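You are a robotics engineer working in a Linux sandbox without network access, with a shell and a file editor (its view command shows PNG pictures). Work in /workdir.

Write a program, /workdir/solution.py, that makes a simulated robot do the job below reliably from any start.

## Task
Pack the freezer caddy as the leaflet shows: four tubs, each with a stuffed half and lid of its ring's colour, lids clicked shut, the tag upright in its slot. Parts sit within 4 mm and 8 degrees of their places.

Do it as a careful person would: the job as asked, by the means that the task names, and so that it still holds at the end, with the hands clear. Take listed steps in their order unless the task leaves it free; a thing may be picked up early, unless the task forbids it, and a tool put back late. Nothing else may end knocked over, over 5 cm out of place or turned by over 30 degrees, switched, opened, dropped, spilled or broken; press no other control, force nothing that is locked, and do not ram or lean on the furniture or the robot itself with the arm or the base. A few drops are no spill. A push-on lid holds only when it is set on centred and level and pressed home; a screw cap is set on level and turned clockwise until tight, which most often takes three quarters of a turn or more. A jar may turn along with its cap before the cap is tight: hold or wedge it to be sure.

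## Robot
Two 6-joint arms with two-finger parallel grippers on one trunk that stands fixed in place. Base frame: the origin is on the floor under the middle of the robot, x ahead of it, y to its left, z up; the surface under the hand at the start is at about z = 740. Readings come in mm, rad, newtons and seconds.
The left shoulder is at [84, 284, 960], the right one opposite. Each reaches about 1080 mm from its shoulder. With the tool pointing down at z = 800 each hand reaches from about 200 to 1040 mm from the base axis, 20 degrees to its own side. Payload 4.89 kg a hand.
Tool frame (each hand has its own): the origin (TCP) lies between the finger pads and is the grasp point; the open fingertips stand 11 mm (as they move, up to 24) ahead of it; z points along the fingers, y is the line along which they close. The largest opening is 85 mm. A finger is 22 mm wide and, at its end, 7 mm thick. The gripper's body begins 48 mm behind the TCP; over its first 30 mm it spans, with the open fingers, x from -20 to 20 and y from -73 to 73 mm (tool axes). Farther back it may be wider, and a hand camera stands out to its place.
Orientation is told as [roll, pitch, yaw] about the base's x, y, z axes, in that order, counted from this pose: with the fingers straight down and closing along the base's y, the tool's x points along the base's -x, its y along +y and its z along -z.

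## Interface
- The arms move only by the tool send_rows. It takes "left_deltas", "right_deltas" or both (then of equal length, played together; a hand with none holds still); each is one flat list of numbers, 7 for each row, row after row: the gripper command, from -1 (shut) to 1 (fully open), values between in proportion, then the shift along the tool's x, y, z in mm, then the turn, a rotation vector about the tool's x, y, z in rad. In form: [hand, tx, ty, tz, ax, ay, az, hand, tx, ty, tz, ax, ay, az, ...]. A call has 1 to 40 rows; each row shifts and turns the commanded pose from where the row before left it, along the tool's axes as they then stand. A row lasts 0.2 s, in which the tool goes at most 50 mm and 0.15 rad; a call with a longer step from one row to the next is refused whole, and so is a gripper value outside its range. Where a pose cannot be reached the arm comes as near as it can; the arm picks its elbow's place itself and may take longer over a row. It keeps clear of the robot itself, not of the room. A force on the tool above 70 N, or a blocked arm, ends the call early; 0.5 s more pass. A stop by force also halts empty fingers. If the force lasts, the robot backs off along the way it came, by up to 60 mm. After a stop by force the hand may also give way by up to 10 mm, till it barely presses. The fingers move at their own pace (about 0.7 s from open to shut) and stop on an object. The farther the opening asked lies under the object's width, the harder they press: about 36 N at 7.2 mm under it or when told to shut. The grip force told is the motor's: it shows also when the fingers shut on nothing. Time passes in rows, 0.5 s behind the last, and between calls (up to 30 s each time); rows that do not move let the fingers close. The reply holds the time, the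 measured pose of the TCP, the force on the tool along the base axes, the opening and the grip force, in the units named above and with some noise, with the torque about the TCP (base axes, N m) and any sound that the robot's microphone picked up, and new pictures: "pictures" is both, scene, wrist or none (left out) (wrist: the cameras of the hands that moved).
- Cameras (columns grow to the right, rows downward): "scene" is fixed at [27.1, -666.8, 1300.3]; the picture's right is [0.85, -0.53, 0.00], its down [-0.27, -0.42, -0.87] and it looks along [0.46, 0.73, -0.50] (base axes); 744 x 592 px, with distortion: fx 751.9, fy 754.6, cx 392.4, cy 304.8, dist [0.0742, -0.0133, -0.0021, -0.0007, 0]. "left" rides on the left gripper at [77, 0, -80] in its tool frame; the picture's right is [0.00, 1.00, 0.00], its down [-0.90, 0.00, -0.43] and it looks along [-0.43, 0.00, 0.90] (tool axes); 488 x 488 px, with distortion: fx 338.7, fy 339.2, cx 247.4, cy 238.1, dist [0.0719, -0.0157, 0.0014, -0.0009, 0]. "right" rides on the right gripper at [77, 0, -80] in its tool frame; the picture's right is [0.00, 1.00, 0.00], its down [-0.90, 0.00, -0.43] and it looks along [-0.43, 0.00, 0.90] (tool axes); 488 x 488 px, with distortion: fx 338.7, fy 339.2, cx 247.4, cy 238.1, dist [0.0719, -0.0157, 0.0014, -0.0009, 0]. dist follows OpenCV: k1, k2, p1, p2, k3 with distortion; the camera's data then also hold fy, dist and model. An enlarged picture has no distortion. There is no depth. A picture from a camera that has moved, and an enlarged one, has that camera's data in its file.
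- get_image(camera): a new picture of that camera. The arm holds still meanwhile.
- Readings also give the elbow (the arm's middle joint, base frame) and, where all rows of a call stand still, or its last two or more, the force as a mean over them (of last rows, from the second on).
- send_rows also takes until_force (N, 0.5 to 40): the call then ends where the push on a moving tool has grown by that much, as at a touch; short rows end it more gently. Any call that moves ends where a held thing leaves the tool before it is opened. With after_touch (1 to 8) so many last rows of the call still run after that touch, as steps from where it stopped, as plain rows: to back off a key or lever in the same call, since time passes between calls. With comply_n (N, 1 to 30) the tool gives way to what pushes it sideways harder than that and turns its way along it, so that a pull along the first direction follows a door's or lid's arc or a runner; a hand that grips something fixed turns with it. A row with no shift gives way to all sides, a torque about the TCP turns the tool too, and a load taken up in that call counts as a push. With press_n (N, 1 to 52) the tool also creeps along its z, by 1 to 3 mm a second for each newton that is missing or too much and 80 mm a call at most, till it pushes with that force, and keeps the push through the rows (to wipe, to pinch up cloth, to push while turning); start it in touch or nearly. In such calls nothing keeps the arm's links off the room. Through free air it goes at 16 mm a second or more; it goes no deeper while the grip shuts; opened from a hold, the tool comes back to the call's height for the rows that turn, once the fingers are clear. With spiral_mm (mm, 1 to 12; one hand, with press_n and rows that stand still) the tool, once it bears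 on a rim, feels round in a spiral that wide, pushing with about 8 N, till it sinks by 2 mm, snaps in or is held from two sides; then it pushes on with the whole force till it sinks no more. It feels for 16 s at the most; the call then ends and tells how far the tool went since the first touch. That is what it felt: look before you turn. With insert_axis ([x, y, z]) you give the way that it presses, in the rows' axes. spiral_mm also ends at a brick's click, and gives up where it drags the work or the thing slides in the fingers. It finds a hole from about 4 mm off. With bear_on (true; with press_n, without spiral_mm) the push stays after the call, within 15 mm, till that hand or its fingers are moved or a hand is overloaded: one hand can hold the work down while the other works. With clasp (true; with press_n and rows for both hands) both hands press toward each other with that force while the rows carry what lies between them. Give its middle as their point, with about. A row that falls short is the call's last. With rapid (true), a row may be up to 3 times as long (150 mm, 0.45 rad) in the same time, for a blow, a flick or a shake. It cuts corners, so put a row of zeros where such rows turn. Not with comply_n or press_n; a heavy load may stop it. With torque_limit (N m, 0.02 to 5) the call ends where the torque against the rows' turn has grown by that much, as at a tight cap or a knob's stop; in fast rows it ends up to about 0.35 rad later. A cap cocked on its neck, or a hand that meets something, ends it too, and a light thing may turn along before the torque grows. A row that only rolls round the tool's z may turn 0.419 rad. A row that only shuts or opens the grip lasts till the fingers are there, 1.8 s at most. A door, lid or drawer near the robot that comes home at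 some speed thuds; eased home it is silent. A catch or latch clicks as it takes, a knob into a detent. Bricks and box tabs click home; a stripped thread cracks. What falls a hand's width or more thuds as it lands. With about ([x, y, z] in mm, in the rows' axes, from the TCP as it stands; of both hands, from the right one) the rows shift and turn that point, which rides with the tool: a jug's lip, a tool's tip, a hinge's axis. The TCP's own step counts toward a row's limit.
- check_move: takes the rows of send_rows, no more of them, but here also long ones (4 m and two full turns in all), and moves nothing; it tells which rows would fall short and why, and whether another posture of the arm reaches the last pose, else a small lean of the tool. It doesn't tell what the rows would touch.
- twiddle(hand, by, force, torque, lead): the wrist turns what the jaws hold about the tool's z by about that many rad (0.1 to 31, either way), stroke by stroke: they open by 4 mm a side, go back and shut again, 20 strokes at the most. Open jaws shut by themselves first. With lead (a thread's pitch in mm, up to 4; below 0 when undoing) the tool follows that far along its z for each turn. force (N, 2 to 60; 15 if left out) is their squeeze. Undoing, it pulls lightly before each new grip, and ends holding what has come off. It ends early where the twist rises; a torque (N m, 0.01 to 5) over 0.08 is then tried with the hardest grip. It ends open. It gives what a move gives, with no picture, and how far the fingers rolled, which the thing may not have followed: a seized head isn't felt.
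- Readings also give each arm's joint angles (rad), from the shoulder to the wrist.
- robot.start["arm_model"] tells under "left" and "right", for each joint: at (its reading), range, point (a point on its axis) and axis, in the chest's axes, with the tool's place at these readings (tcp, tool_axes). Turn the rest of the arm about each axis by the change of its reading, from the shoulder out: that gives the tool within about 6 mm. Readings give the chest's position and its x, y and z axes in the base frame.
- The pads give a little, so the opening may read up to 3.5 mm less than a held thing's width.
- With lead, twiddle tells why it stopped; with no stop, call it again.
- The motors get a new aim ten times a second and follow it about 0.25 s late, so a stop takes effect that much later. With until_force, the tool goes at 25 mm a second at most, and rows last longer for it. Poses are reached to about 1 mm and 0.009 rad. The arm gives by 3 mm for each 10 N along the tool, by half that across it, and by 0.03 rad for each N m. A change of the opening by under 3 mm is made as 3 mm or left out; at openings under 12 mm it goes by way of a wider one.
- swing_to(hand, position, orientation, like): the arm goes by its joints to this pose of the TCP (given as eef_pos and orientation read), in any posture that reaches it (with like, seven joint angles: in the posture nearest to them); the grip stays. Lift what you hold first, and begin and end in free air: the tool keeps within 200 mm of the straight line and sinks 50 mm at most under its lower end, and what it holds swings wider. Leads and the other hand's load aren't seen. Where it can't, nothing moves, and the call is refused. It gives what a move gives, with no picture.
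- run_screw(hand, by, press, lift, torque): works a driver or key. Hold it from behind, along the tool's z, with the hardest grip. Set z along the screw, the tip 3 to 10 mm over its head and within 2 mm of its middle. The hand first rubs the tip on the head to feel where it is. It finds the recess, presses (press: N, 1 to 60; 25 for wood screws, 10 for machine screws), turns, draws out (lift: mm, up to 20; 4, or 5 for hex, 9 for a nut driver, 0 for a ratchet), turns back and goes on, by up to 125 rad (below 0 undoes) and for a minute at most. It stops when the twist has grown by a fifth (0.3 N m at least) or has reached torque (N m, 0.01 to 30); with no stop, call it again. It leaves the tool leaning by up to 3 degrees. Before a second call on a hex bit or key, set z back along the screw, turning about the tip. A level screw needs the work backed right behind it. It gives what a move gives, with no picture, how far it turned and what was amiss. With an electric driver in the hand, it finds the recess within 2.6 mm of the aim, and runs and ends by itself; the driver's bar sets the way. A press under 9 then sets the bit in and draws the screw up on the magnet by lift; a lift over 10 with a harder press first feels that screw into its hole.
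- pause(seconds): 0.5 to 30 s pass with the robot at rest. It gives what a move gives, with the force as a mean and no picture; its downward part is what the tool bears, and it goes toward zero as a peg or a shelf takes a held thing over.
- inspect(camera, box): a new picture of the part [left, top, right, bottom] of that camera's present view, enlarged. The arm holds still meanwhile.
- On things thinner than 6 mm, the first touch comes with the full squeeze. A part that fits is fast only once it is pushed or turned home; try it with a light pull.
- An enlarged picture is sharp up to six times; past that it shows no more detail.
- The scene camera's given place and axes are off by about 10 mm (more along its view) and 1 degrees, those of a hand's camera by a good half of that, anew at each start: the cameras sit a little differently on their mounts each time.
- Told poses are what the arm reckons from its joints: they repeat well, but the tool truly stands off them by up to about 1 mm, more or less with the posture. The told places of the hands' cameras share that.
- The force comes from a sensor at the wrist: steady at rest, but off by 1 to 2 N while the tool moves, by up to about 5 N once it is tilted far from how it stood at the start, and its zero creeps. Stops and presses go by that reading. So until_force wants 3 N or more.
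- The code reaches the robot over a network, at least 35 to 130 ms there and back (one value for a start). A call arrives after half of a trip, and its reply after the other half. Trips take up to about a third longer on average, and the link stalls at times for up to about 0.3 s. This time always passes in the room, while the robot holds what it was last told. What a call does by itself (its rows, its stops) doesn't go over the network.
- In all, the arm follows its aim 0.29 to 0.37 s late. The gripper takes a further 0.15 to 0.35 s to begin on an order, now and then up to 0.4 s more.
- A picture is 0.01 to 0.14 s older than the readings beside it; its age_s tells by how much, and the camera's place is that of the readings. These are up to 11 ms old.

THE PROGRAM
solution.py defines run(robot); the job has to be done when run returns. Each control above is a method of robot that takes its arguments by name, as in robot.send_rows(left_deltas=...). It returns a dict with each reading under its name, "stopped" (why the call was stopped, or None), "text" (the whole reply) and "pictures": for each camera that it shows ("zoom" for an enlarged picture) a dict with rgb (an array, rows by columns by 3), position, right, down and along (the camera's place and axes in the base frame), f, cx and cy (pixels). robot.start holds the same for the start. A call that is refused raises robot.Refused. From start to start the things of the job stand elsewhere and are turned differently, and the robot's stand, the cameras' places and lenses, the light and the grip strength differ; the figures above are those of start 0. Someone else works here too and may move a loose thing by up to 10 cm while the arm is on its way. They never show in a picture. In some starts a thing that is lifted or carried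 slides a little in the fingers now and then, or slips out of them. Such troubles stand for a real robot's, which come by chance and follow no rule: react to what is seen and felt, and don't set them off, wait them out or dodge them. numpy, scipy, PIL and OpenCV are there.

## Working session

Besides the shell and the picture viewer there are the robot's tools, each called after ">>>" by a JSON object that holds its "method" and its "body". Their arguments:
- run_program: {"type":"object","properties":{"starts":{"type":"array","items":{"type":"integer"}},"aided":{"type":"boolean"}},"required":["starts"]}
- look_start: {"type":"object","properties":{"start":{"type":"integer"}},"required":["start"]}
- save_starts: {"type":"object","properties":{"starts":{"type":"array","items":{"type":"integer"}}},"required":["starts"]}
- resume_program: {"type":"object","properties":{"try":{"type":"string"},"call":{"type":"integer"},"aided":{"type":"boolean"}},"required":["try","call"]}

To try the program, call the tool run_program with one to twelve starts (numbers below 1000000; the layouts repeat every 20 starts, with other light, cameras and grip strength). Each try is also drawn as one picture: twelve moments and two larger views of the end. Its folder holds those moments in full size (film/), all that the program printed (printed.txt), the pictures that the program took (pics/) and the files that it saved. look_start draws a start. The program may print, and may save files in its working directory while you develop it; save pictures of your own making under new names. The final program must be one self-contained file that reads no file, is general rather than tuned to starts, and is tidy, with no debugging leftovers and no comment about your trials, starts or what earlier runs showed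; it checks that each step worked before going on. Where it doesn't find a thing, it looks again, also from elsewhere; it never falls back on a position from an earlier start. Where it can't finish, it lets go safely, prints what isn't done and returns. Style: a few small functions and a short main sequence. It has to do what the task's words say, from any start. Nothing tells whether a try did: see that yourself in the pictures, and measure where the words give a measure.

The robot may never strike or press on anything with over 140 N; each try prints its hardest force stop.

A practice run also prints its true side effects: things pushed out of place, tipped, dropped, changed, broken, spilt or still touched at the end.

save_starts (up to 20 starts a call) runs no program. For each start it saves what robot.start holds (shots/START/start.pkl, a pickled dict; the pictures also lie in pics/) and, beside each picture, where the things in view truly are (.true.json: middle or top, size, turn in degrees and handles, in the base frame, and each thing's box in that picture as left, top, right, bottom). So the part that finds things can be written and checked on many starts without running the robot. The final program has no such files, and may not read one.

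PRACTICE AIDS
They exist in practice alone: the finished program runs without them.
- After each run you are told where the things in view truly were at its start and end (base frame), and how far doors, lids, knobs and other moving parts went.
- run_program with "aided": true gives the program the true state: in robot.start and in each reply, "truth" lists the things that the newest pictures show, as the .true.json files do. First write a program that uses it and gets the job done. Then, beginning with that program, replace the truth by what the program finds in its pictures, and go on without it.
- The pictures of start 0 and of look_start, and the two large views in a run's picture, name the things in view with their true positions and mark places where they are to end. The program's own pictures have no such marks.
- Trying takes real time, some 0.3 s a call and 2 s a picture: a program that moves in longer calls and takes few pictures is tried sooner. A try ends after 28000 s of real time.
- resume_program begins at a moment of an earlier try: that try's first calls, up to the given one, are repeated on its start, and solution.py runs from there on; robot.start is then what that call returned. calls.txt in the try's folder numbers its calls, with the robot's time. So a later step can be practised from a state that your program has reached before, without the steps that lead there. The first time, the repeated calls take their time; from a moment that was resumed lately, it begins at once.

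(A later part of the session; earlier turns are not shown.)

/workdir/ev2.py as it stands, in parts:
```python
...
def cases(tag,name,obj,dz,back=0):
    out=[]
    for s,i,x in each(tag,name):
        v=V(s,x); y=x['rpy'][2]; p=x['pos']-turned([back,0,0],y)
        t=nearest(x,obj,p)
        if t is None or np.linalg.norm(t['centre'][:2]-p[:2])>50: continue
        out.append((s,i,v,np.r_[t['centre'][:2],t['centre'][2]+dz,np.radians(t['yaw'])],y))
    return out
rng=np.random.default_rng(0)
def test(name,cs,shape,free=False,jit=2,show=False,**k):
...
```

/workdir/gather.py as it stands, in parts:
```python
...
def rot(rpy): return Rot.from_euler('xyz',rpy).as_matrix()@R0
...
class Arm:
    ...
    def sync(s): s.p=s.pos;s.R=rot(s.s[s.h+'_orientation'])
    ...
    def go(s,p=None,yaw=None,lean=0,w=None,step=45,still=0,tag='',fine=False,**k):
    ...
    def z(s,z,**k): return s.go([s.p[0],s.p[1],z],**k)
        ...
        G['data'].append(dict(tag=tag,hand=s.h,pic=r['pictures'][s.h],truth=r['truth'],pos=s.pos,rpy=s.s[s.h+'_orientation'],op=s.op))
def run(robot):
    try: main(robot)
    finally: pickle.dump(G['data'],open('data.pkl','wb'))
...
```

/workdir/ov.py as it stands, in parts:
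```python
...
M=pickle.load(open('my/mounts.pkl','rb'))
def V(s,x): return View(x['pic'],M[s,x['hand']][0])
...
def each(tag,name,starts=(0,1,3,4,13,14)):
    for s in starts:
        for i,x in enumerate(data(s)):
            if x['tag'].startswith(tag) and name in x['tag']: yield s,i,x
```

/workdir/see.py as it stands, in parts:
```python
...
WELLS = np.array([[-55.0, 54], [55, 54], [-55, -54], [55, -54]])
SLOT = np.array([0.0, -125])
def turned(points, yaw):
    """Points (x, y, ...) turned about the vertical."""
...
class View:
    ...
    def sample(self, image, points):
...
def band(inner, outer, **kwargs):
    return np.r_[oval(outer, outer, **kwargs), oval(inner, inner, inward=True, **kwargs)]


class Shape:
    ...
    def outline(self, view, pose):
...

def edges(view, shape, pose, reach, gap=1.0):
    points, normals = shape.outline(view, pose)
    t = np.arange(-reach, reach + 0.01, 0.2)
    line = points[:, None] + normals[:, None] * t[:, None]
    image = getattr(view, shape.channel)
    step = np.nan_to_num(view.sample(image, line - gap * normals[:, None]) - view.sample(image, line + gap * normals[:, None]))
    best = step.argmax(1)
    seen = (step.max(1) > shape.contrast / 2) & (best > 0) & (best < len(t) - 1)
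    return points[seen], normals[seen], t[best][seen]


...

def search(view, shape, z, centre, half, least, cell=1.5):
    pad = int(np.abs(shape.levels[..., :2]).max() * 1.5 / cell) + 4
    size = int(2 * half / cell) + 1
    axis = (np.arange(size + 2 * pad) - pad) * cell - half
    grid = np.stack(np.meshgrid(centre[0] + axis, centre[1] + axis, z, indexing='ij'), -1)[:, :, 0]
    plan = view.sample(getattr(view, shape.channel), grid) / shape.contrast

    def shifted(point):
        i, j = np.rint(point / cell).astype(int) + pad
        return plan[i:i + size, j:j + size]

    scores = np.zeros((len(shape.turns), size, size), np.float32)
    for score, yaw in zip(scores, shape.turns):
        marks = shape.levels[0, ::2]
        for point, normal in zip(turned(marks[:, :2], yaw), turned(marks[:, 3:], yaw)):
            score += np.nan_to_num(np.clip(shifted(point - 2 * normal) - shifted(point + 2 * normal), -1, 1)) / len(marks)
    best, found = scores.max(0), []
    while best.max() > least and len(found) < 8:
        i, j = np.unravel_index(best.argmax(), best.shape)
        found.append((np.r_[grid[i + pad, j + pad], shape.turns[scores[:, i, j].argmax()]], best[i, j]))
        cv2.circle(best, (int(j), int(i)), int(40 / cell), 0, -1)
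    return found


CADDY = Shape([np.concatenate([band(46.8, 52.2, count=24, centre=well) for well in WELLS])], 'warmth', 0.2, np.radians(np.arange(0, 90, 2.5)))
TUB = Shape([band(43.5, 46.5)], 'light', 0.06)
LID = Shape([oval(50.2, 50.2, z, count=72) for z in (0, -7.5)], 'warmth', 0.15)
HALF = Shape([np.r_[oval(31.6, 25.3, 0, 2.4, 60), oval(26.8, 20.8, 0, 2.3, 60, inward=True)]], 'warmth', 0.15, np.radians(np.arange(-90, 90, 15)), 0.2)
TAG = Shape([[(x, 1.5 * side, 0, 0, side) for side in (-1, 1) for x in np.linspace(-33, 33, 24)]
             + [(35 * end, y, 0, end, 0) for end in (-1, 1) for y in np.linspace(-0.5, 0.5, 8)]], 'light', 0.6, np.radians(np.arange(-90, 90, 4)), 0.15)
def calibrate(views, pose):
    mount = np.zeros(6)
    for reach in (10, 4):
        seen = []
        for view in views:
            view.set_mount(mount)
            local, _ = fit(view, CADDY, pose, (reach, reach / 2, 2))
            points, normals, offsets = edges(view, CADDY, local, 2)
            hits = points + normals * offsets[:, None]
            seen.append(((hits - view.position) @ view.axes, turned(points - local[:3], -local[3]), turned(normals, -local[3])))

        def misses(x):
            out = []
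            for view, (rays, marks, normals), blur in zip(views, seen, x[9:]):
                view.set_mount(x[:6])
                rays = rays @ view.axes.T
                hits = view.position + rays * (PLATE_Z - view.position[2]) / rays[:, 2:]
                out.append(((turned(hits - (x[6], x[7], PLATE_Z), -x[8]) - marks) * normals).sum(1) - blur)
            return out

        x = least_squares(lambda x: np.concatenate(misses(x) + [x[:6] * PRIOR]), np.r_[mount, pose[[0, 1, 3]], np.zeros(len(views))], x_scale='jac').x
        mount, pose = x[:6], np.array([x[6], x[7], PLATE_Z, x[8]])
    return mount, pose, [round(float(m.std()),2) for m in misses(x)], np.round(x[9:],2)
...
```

View /workdir/my/m1.png

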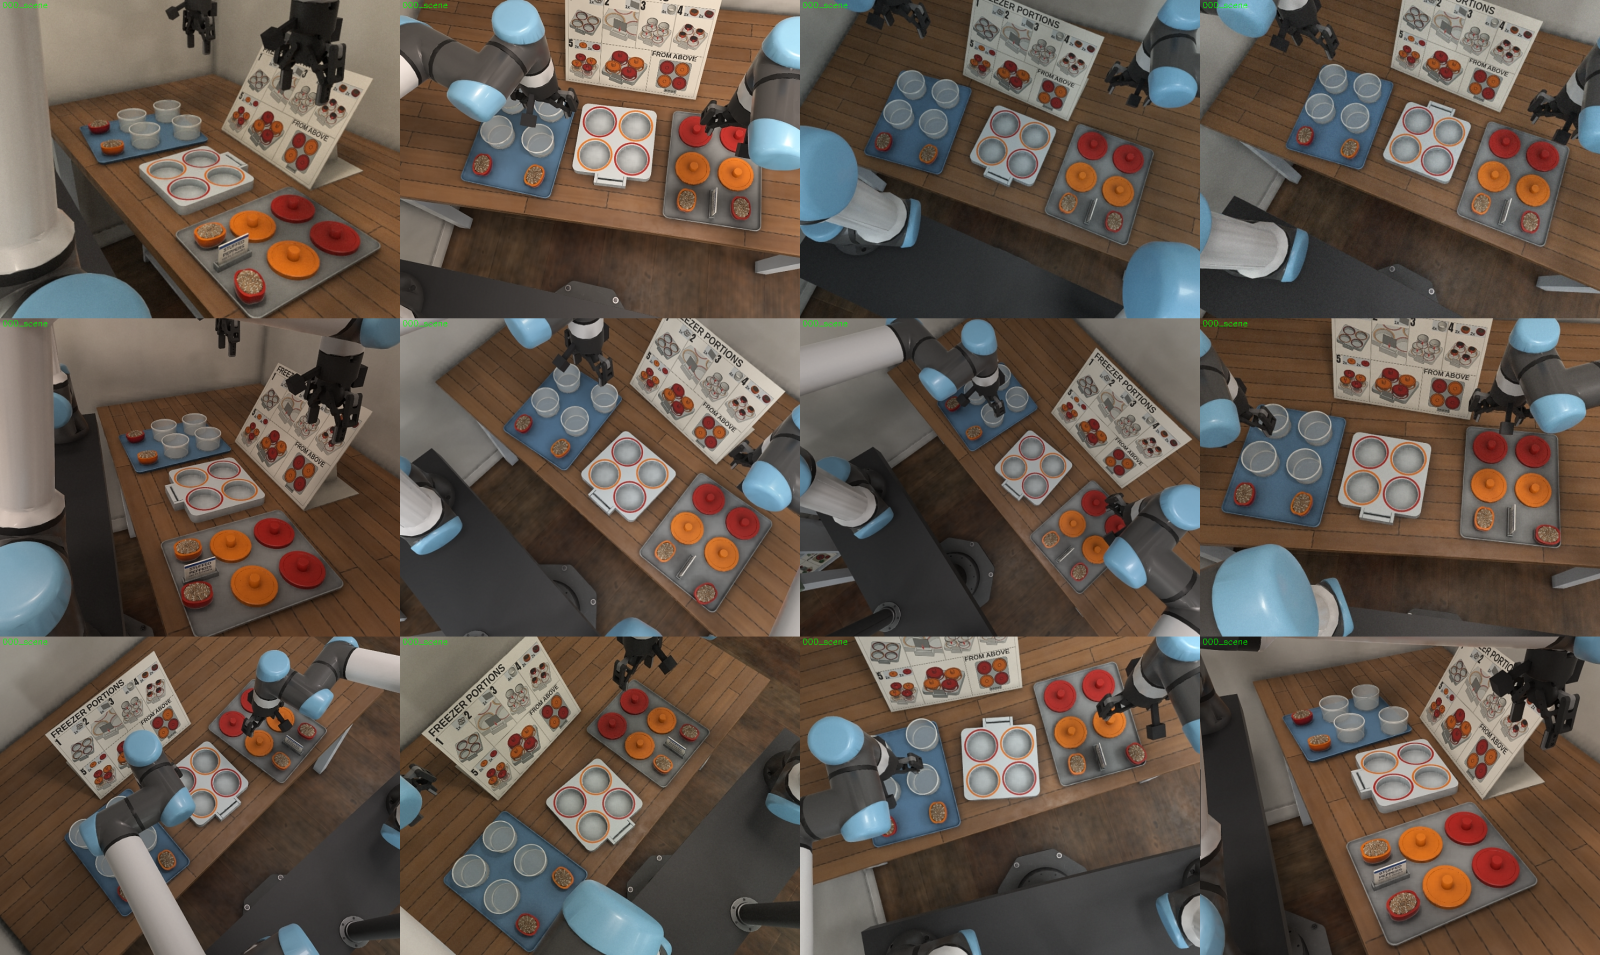

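```bash
cd /workdir; python3 - <<'E'
s=open('see.py').read()
a=s.index('def edges'); b=s.index('def search')
s=s[:a]+'''def steps(view, shape, points, normals, gap=1.0):
    image = getattr(view, shape.channel)
    return (view.sample(image, points - gap * normals) - view.sample(image, points + gap * normals)) / shape.contrast


def edges(view, shape, pose, reach):
    points, normals = shape.outline(view, pose)
    t = np.arange(-reach, reach + 0.01, 0.2)
    step = np.nan_to_num(steps(view, shape, points[:, None] + normals[:, None] * t[:, None], normals[:, None]))
    best = step.argmax(1)
    seen = (step.max(1) > 0.4) & (best > 0) & (best < len(t) - 1)
    return points[seen], normals[seen], t[best][seen]


def fit(view, shape, pose, reach=5, free_z=False):
    pose = np.array(pose, float)
    for reach in (reach, reach * 0.6, 3, 1.6):
        points, normals, offsets = edges(view, shape, pose, reach)
        rays, arms = points - view.position, points - pose[:3]
        lift = (rays * normals).sum(1) / -rays[:, 2] * free_z
        spin = arms[:, 0] * normals[:, 1] - arms[:, 1] * normals[:, 0]
        jac = np.c_[normals[:, :2], lift, spin]
        change = np.zeros(4)
        for scale in (reach, reach / 2, reach / 4, 0.5, 0.5):
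            weighted = jac.T / (1 + ((jac @ change - offsets) / scale) ** 2)
            change = np.linalg.solve(weighted @ jac + np.diag([.05, .05, .05, 5]), weighted @ offsets)
        pose += change
    points, normals = shape.outline(view, pose)
    step = np.clip(steps(view, shape, points[None], normals[None], 1.4), -1, 1)
    return pose, np.nansum(step) / max(np.isfinite(step).sum(), step.size / 3)


'''+s[b:]
s=s.replace("(reach, reach / 2, 2))","reach)")
open('see.py','w').write(s)
E
cat > ev6.py <<'E'
from ev2 import *
for jit,reach in((2,5),(5,7)):
  print('jitter',jit)
  k=dict(jit=jit,reach=reach)
  for tag in ('look','before','after'):
    test(tag+' half',cases(tag,'half','half',10),HALF,**k)
    test(tag+' lid',cases(tag,'lid','lid',-6.2),LID,**k)
    test(tag+' tub',cases(tag,'freezer tub','freezer tub',25.2),TUB,**k)
    test(tag+' tag',cases(tag,'tag','freezer tag',28),TAG,**k)
  test('hover half',cases('hover','half','half',10),HALF,True,**k)
  test('hover lid',cases('hover','lid','lid',-6.2),LID,True,**k)
  test('target half',cases('target','half','freezer tub',25.2,55),TUB,**k)
  test('target lid',cases('target','lid','freezer tub',25.2,55),TUB,**k)
  for tag,name in(('target','tag'),('hover','tag'),('target','freezer tub'),('after','freezer tub'),('target','half'),('target','lid'),('end','')):
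    cs=[(s,i,V(s,x),M[s,x['hand']][1],x['rpy'][2]) for s,i,x in each(tag,name)]
    CADDY.turns=(0,1); test('caddy '+tag+name[-4:],cs,CADDY,**k) if 0 else None
    E=[]
    for s,i,v,p,y in cs:
        q,sc=fit(v,CADDY,p+np.r_[rng.uniform(-jit,jit,2),0,rng.uniform(-.01,.01)],reach); E.append((*(q-p)[:2],np.degrees(q[3]-p[3]),sc))
    E=np.array(E); print('caddy',tag,name,'max',np.abs(E[:,:3]).max(0),'q',E[:,3].min().round(2),E[:,3].mean().round(2))
print('absent')
def absent(name,cs,shape,z):
    q=[]
    for s,i,v,pose,y in cs:
        for k in range(3):
            p=pose.copy(); p[2]=z; p[:2]+=rng.uniform(-2,2,2); q.append(fit(v,shape,p)[1])
    print(name,np.max(q).round(2),np.mean(q).round(2))
absent('tub in empty well',[(s,i,V(s,x),np.r_[M[s,x['hand']][1][:2]+turned(w,M[s,x['hand']][1][3]),0,0],0) for s,i,x in each('calib','') if x['pos'][2]<910 for w in WELLS],TUB,796.2)
absent('half in empty tub',cases('after','freezer tub','freezer tub',0),HALF,778)
absent('lid on open tub',cases('after','half','freezer tub',0),LID,798.8)
absent('tag in empty slot',[(s,i,V(s,x),np.r_[M[s,x['hand']][1][:2]+turned(SLOT,M[s,x['hand']][1][3]),0,M[s,x['hand']][1][3]],0) for s,i,x in each('calib','') if x['pos'][2]<960],TAG,804)
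for n,o,sh,dz in(('half','half',HALF,10),('lid','lid',LID,-6.2),('freezer tub','freezer tub',TUB,25.2),('tag','freezer tag',TAG,28)):
  for tag in('look','before'):
    q=[]
    for s,i,v,pose,y in cases(tag,n,o,dz):
        for k in range(6):
            a=rng.uniform(0,7); p=pose+np.r_[np.array([np.cos(a),np.sin(a)])*rng.uniform(10,40),0,0]; p2,sc=fit(v,sh,p)
            if np.linalg.norm(p2[:2]-p[:2])<3: q.append(sc)
    print('moved',tag,n,np.round(np.sort(q)[::-1][:4],2))
E
python3 ev6.py | cut -c1-150
```

```text
jitter 2
look half      31 mean [ 0.19 -0.37  0.    0.41  0.99] sd [0.65 0.53 0.   0.6  0.01] max [2.51 1.98 0.   1.97] minq 0.95
look lid       25 mean [ 0.08 -0.29  0.    0.    1.  ] sd [0.69 0.65 0.   0.   0.  ] max [1.21 1.63 0.   0.  ] minq 1.0
look tub       24 mean [-0.24 -0.08  0.    0.    0.88] sd [0.48 0.55 0.   0.   0.04] max [1.25 1.21 0.   0.  ] minq 0.8
look tag       6 mean [-0.14 -0.45  0.   -0.31  0.93] sd [0.7  0.62 0.   0.41 0.01] max [1.01 1.35 0.   0.96] minq 0.9
before half    30 mean [ 0.06 -0.34  0.    0.29  0.92] sd [0.59 0.54 0.   0.7  0.13] max [1.85 1.86 0.   2.26] minq 0.62
before lid     25 mean [ 0.1  -0.28  0.    0.    0.82] sd [0.66 0.62 0.   0.   0.02] max [1.24 1.53 0.   0.  ] minq 0.71
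before tub     24 mean [-0.16 -0.05  0.    0.    0.55] sd [0.48 0.52 0.   0.   0.09] max [1.35 1.23 0.   0.  ] minq 0.28
before tag     6 mean [ 0.3  -0.49  0.   -0.56  0.41] sd [1.24 0.49 0.   1.   0.04] max [1.86 1.   0.   2.45] minq 0.36
after half     23 mean [ 0.29 -0.32  0.    0.06  0.97] sd [0.77 0.59 0.   0.46 0.04] max [1.85 1.39 0.   1.23] minq 0.86
after lid      24 mean [ 0.22 -0.29  0.    0.    0.74] sd [0.65 0.59 0.   0.   0.09] max [1.59 1.18 0.   0.  ] minq 0.58
after tub      24 mean [-0.46 -0.22  0.    0.    0.88] sd [0.48 0.72 0.   0.   0.06] max [1.39 1.63 0.   0.  ] minq 0.77
after tag      6 mean [-0.53 -0.44  0.   -0.14  0.96] sd [0.26 0.49 0.   0.43 0.01] max [0.9  1.4  0.   0.73] minq 0.95
hover half     23 mean [-0.14 -0.44 -0.17 -0.5   0.94] sd [0.49 0.55 0.47 0.7  0.09] max [1.2  1.68 0.96 1.63] minq 0.62
hover lid      24 mean [-0.13 -0.36  0.2   0.    0.68] sd [0.56 0.43 0.44 0.   0.09] max [1.24 1.05 0.95 0.  ] minq 0.47
target half    23 mean [ 0.11 -0.59  0.    0.    0.86] sd [0.58 0.66 0.   0.   0.13] max [1.38 1.71 0.   0.  ] minq 0.59
target lid     24 mean [ 0.37 -0.41  0.    0.    0.68] sd [0.61 0.41 0.   0.   0.04] max [1.61 1.1  0.   0.  ] minq 0.63
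caddy target tag max [0.33 0.44 0.07] q 1.0 1.0
caddy hover tag max [0.59 1.08 0.19] q 0.72 0.83
caddy target freezer tub max [0.37 0.42 0.12] q 0.48 0.73
caddy after freezer tub max [0.51 0.41 0.14] q 0.51 0.68
caddy target half max [2.34 2.33 2.31] q 0.4 0.45
caddy target lid max [2.23 1.08 2.41] q 0.14 0.29
caddy end  max [0.5  0.67 0.19] q 0.26 0.28
jitter 5
look half      31 mean [ 0.19 -0.37  0.    0.36  0.99] sd [0.65 0.53 0.   0.59 0.01] max [2.52 2.02 0.   2.02] minq 0.95
look lid       25 mean [ 0.08 -0.29  0.    0.    1.  ] sd [0.69 0.65 0.   0.   0.  ] max [1.19 1.65 0.   0.  ] minq 1.0
look tub       24 mean [-0.24 -0.08  0.    0.    0.88] sd [0.47 0.56 0.   0.   0.03] max [1.22 1.19 0.   0.  ] minq 0.8
look tag       6 mean [-0.15 -0.46  0.   -0.31  0.93] sd [0.74 0.63 0.   0.44 0.01] max [1.09 1.39 0.   1.  ] minq 0.9
before half    30 mean [ 0.08 -0.33  0.    0.25  0.92] sd [0.59 0.54 0.   0.72 0.13] max [1.89 1.86 0.   2.15] minq 0.62
before lid     25 mean [ 0.09 -0.29  0.    0.    0.82] sd [0.65 0.62 0.   0.   0.02] max [1.26 1.53 0.   0.  ] minq 0.72
before tub     24 mean [-0.31  0.12  0.    0.    0.54] sd [0.85 0.73 0.   0.   0.09] max [3.65 2.53 0.   0.  ] minq 0.26
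before tag     6 mean [-0.35  0.28  0.    1.19  0.27] sd [3.01 3.3  0.   7.57 0.15] max [ 4.21  5.    0.   12.07] minq 0.09
after half     23 mean [ 0.29 -0.32  0.    0.05  0.97] sd [0.76 0.59 0.   0.46 0.04] max [1.84 1.34 0.   1.07] minq 0.87
after lid      24 mean [ 0.23 -0.28  0.    0.    0.74] sd [0.66 0.57 0.   0.   0.09] max [1.64 1.13 0.   0.  ] minq 0.57
after tub      24 mean [-0.46 -0.22  0.    0.    0.89] sd [0.49 0.74 0.   0.   0.06] max [1.44 1.68 0.   0.  ] minq 0.78
after tag      6 mean [ 0.17 -0.45  0.   -0.15  0.93] sd [1.53 0.5  0.   0.42 0.07] max [3.56 1.45 0.   0.73] minq 0.78
hover half     23 mean [-0.14 -0.44 -0.17 -0.48  0.94] sd [0.49 0.55 0.47 0.68 0.08] max [1.2  1.71 0.97 1.52] minq 0.63
hover lid      24 mean [-0.48 -0.25  0.48  0.    0.67] sd [1.9  0.71 1.33 0.   0.11] max [9.19 2.44 6.51 0.  ] minq 0.35
target half    23 mean [ 0.11 -0.6   0.    0.    0.86] sd [0.59 0.66 0.   0.   0.13] max [1.31 1.72 0.   0.  ] minq 0.59
target lid     24 mean [ 0.35 -0.41  0.    0.    0.69] sd [0.64 0.42 0.   0.   0.04] max [1.63 1.13 0.   0.  ] minq 0.64
caddy target tag max [0.34 0.44 0.07] q 1.0 1.0
caddy hover tag max [0.58 1.06 0.17] q 0.72 0.83
caddy target freezer tub max [0.36 0.4  0.14] q 0.48 0.73
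caddy after freezer tub max [0.51 0.4  0.14] q 0.51 0.68
caddy target half max [2.38 2.38 2.39] q 0.4 0.45
caddy target lid max [2.23 1.4  2.47] q 0.13 0.29
caddy end  max [0.55 0.66 0.16] q 0.26 0.28
absent
tub in empty well 0.27 0.04
half in empty tub 0.01 0.01
lid on open tub 0.31 0.14
tag in empty slot 0.69 0.14
moved look half [0.23 0.2  0.18 0.12]
moved before half [0.17 0.15 0.14 0.14]
moved look lid [0.26 0.26 0.22 0.2 ]
moved before lid [0.26 0.24 0.18 0.15]
moved look freezer tub [0.16 0.16 0.15 0.15]
moved before freezer tub [0.23 0.21 0.2  0.2 ]
moved look tag [0.3  0.27 0.25 0.19]
moved before tag [0.62 0.4  0.34 0.31]
```

```bash
cd /workdir; python3 - <<'E'
s=open('see.py').read()
a=s.index('def fit'); b=s.index('def search')
s=s[:a]+'''def match(view, shape, pose, shifts=np.zeros((1, 3))):
    points, normals = shape.outline(view, pose)
    step = np.clip(steps(view, shape, points + shifts[:, None], normals, 1.4), -1, 1)
    return np.nansum(step, 1) / np.maximum(np.isfinite(step).sum(1), len(points) / 3)


def fit(view, shape, pose, reach=6, free_z=False):
    pose = np.array(pose, float)
    shifts = np.mgrid[-reach:reach + 1, -reach:reach + 1, :1].reshape(3, -1).T
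    pose[:3] += shifts[(match(view, shape, pose, shifts) - 0.003 * np.hypot(*shifts.T[:2])).argmax()]
    for reach in (4, 3, 1.6):
        points, normals, offsets = edges(view, shape, pose, reach)
        rays, arms = points - view.position, points - pose[:3]
        lift = (rays * normals).sum(1) / -rays[:, 2] * free_z
        spin = arms[:, 0] * normals[:, 1] - arms[:, 1] * normals[:, 0]
        jac = np.c_[normals[:, :2], lift, spin]
        change = np.zeros(4)
        for scale in (reach / 2, reach / 4, 0.5, 0.5):
            weighted = jac.T / (1 + ((jac @ change - offsets) / scale) ** 2)
            change = np.linalg.solve(weighted @ jac + np.diag([.05, .05, .05, 5]), weighted @ offsets)
        pose += change
    return pose, match(view, shape, pose)[0]


'''+s[b:]
open('see.py','w').write(s)
E
cat > ev7.py <<'E'
from ev2 import *
k=dict(jit=5,reach=6)
test('hover half',cases('hover','half','half',10),HALF,True,**k)
for j in range(3): test('hover lid',cases('hover','lid','lid',-6.2),LID,True,**k)
test('after tag',cases('after','tag','freezer tag',28),TAG,**k)
test('before tag',cases('before','tag','freezer tag',28),TAG,**k)
cs=cases('before','freezer tub','freezer tub',25.2)
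test('before tub',cs,TUB,show=True,**k)
for lv in ((0,-1.5),(0.5,-2.5),(1,-3)):
    T=Shape([band(43.5,46.5,z=z) for z in lv],'light',0.06)
    test(str(lv),cs,T,**k); test('  look',cases('look','freezer tub','freezer tub',25.2),T,**k);  test('  target',cases('target','lid','freezer tub',25.2,55),T,**k)
E
python3 ev7.py | cut -c1-150
```

```text
hover half     23 mean [-0.15 -0.44 -0.16 -0.52  0.94] sd [0.48 0.55 0.47 0.68 0.08] max [1.17 1.7  0.95 1.44] minq 0.63
hover lid      24 mean [-0.12 -0.35  0.17  0.    0.68] sd [0.57 0.43 0.44 0.   0.09] max [1.24 1.03 1.05 0.  ] minq 0.45
hover lid      24 mean [-0.15 -0.35  0.19  0.    0.68] sd [0.57 0.43 0.46 0.   0.09] max [1.27 1.05 0.98 0.  ] minq 0.47
hover lid      24 mean [-0.13 -0.35  0.19  0.    0.68] sd [0.57 0.44 0.48 0.   0.09] max [1.26 1.05 1.02 0.  ] minq 0.46
after tag      6 mean [ 1.89 -0.45  0.   -0.14  0.88] sd [3.37 0.49 0.   0.4  0.11] max [7.91 1.42 0.   0.72] minq 0.7
before tag     6 mean [-3.87 -0.47  0.   -0.42  0.44] sd [2.22 0.44 0.   0.95 0.05] max [7.68 0.94 0.   2.48] minq 0.39
before tub     24 mean [-0.11 -0.03  0.    0.    0.54] sd [0.52 0.58 0.   0.   0.09] max [1.04 1.46 0.   0.  ] minq 0.37
(0, -1.5)      24 mean [-0.18 -0.27  0.    0.    0.44] sd [0.49 0.63 0.   0.   0.06] max [1.01 1.29 0.   0.  ] minq 0.36
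  look         24 mean [-0.2  -0.17  0.    0.    0.81] sd [0.49 0.58 0.   0.   0.09] max [1.2  1.33 0.   0.  ] minq 0.63
  target       24 mean [ 0.29 -0.46  0.    0.    0.68] sd [0.62 0.44 0.   0.   0.05] max [1.54 1.18 0.   0.  ] minq 0.62
(0.5, -2.5)    24 mean [-0.32 -0.35  0.    0.    0.39] sd [0.56 0.63 0.   0.   0.05] max [1.29 1.58 0.   0.  ] minq 0.3
  look         24 mean [-0.37 -0.11  0.    0.    0.75] sd [0.48 0.55 0.   0.   0.06] max [1.36 1.07 0.   0.  ] minq 0.59
  target       24 mean [ 0.24 -0.48  0.    0.    0.68] sd [0.71 0.48 0.   0.   0.05] max [1.91 1.36 0.   0.  ] minq 0.6
(1, -3)        24 mean [-0.44 -0.53  0.    0.    0.39] sd [0.76 0.86 0.   0.   0.08] max [1.93 2.06 0.   0.  ] minq 0.23
  look         24 mean [-0.56 -0.15  0.    0.    0.79] sd [0.45 0.58 0.   0.   0.06] max [1.45 1.02 0.   0.  ] minq 0.65
  target       24 mean [ 0.21 -0.62  0.    0.    0.67] sd [0.67 0.48 0.   0.   0.05] max [1.86 1.44 0.   0.  ] minq 0.59
```

View /workdir/my/m1.png

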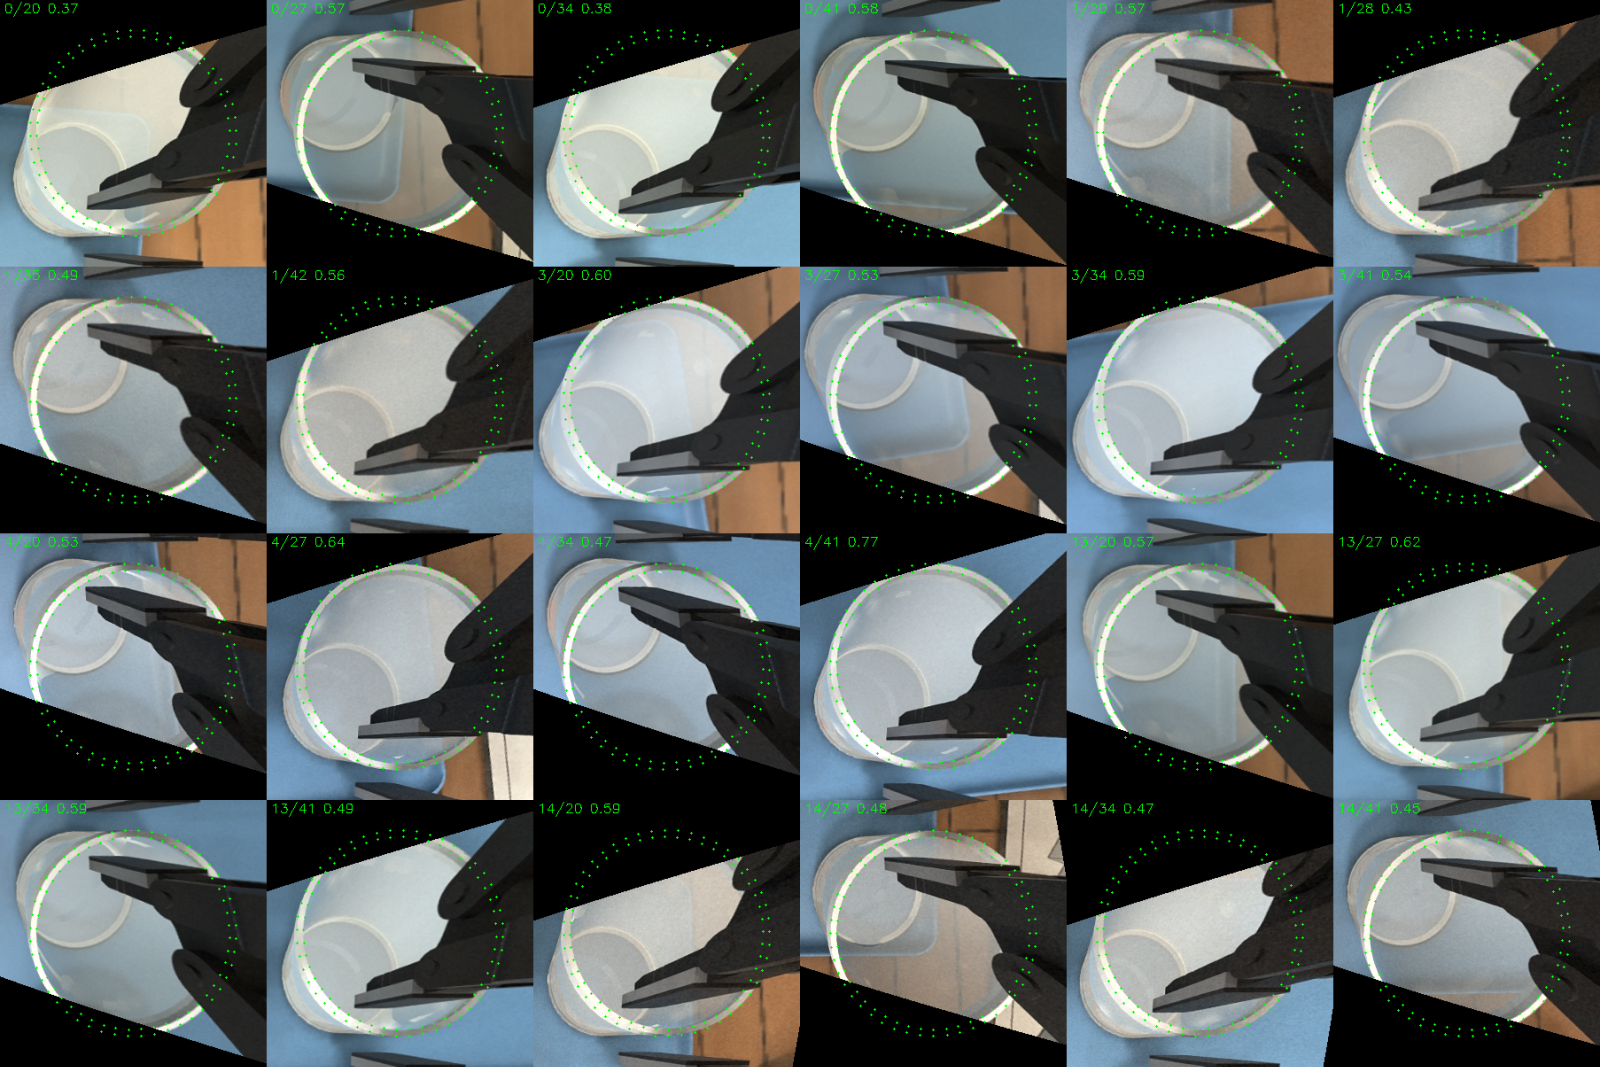

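```bash
cd /workdir; python3 - <<'E'
s=open('gather.py').read()
s=s[:s.index('def run(robot)')]+'''
def check(A,p,yaw=0):
    R=rot([0,0,yaw]); A.sync()
    r=A.r.check_move(**{A.h+'_deltas':[1.0,*map(float,A.R.T@(np.array(p)-A.p)),*map(float,Rot.from_matrix(A.R.T@R).as_rotvec())]})
    print(A.h,p,{k:v for k,v in r.items() if k!='pictures'} if not hasattr(A,'once') else r['text'][:300]); A.once=1
def run(robot):
    L,R=Arm(robot,'left'),Arm(robot,'right')
    L.z(1120);R.z(1120); L.go([387,354,1120],0)
    check(L,[287,391,786],.26); check(L,[287,391,860],.26); check(L,[315,451,786]); check(L,[305,236,786]); check(L,[300,420,786]); check(L,[330,420,786])
    L.go([487,424,1180],0); R.go([487,-376,1180],0)
    check(R,[287,391,786],.26); check(R,[290,450,786],-1.5); check(R,[290,450,786],1.5); check(R,[312,-328,786],-.15); check(R,[290,-400,786])
    check(L,[290,-400,786])
    R.go([287,391,850],.26,still=1,pictures='scene'); print(R.s['text'])
    R.z(820,still=1); R.go([467,24,905],1.57); L.go([287,391,900],0); 
'''
open('solution.py','w').write(s)
E
```

```text
(no output)
```

>>> {"method": "run_program", "body": {"starts": [4]}}

```text
start 4: the program ran to its end; ended at 20 s after 21 calls; force stops 0; side effects: none; picture: runs/010_start4/film.png
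truly, at the start (base frame, mm): freezer caddy middle [454.0, 24.0, 753.0], turned -86.0 degrees; freezer tub middle [512.0, 400.0, 770.0], turned -83.0 degrees; red stuffed half middle [287.0, 391.0, 763.0], turned 15.0 degrees; freezer tub middle [526.0, 277.0, 770.0], turned -83.0 degrees; orange stuffed half middle [325.0, -202.0, 763.0], turned -2.0 degrees; freezer tub middle [392.0, 386.0, 770.0], turned -83.0 degrees; orange stuffed half middle [305.0, 236.0, 763.0], turned -2.0 degrees; freezer tub middle [406.0, 263.0, 770.0], turned -83.0 degrees; red stuffed half middle [312.0, -328.0, 763.0], turned 171.0 degrees; freezer tag middle [334.0, -276.0, 772.0], turned 4.0 degrees; red tub lid middle [550.0, -201.0, 759.0], turned -86.0 degrees; orange tub lid middle [430.0, -208.0, 759.0], turned -86.0 degrees; orange tub lid middle [438.0, -332.0, 759.0], turned -86.0 degrees; red tub lid middle [558.0, -324.0, 759.0], turned -86.0 degrees; grey lid tray middle [446.0, -269.0, 749.0], turned -86.0 degrees; freezer leaflet middle [744.0, 76.0, 873.0], turned -84.0 degrees
truly, at the end (base frame, mm): freezer caddy middle [454.0, 24.0, 753.0], turned -86.0 degrees; freezer tub middle [512.0, 400.0, 770.0], turned -83.0 degrees; red stuffed half middle [287.0, 391.0, 763.0], turned 15.0 degrees; freezer tub middle [526.0, 277.0, 770.0], turned -83.0 degrees; orange stuffed half middle [325.0, -202.0, 763.0], turned -2.0 degrees; freezer tub middle [392.0, 386.0, 770.0], turned -83.0 degrees; orange stuffed half middle [305.0, 236.0, 763.0], turned -2.0 degrees; freezer tub middle [406.0, 263.0, 770.0], turned -83.0 degrees; red stuffed half middle [312.0, -328.0, 763.0], turned 171.0 degrees; freezer tag middle [334.0, -276.0, 772.0], turned 4.0 degrees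; red tub lid middle [550.0, -201.0, 759.0], turned -86.0 degrees; orange tub lid middle [430.0, -208.0, 759.0], turned -86.0 degrees; orange tub lid middle [438.0, -332.0, 759.0], turned -86.0 degrees; red tub lid middle [558.0, -324.0, 759.0], turned -86.0 degrees; blue tub tray middle [411.0, 326.0, 746.0], turned -83.0 degrees; freezer leaflet middle [744.0, 76.0, 873.0], turned -84.0 degrees
] left hand would fall short: row 1 (row 1: the arm would meet the robot's body; short by 22.0 mm and 0.0 rad; no clear posture reaches the last pose from here; it does with the tool turned by [-0.262, 0.0, 0.0] rad about the base axes)
left [305, 236, 786] every row is in reach
left [300, 420, 786] left hand would fall short: row 1 (row 1: the arm would meet the robot's body; short by 40.0 mm and 0.0 rad; no clear posture reaches the last pose from here; it does with the tool turned by [-0.192, 0.192, 0.0] rad about the base axes)
left [330, 420, 786] every row is in reach
l  6.2 [487.6, 424.0, 1179.5] e [ 0.6  0.  -0.5] F [0.3, 0.0, -0.1] op 85.3 0.1  
r  7.9 [486.9, -375.7, 1179.6] e [-0.1  0.3 -0.4] F [0.4, 0.2, 0.4] op 85.3 0.0  
right [287, 391, 786] {'stopped': None, 'text': 'every row is in reach', 'every row is in reach': ''}
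right [290, 450, 786] every row is in reach
right [290, 450, 786] every row is in reach
right [312, -328, 786] right hand would fall short: row 1 (row 1: the arm would meet the robot's body; short by 3.0 mm and 0.0 rad; no clear posture reaches the last pose from here; it does with the tool turned by [-0.262, 0.035, 0.0] rad about the base axes)
right [290, -400, 786] right hand would fall short: row 1 (row 1: the arm would meet the robot's body; short by 43.0 mm and 0.0 rad; another posture of the arm reaches the last pose)
left [290, -400, 786] every row is in reach
r  13.7 [284.4, 388.6, 847.5] e [-2.6 -2.4 -2.5] F [-0.2, -0.3, 0.2] op 85.3 0.0  
time_s: 13.7
left_eef_pos: [487.2, 424.0, 1179.3]
left_orientation: [0.0, 0.007, -0.002]
left_ft_force: [0.1, 0.4, 0.1]
left_torque: [-0.07, 0.02, 0.0]
left_opening: 85.3
left_grip_force: 0.0
left_joint angles: [-0.326, -0.194, 0.0, 1.649, 1.449, 1.573, -0.328]
left_elbow: [-15.0, 386.9, 1377.0]
right_eef_pos: [284.4, 388.6, 847.5]
right_orientation: [-0.005, 0.005, 0.26]
right_ft_force: [-0.2, -0.3, 0.2]
right_torque: [0.06, -0.03, 0.01]
right_opening: 85.3
right_grip_force: 0.0
right_joint angles: [1.14, 0.979, 0.0, 0.866, 1.838, 1.569, 0.88]
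right_elbow: [201.0, -97.1, 1196.9]
right joints allow a turn about the tool's z of: [2.094, -3.84]
chest position: [-0.0, 0.2, 959.9]
chest axes: [[1.0, 0.0, 0.0], [0.0, 1.0, 0.0], [0.0, 0.0, 1.0]]
r  14.8 [284.6, 388.3, 817.5] e [-2.4 -2.7 -2.5] F [0.1, -0.1, 1.0] op 85.3 0.0  
r  17.7 [465.8, 22.1, 903.4] e [-1.2 -1.9 -1.6] F [-0.7, -0.3, 0.2] op 85.3 0.0  
l  20.0 [287.7, 392.5, 898.6] e [ 0.7  1.5 -1.4] F [0.6, 0.2, 0.4] op 85.3 0.1
```

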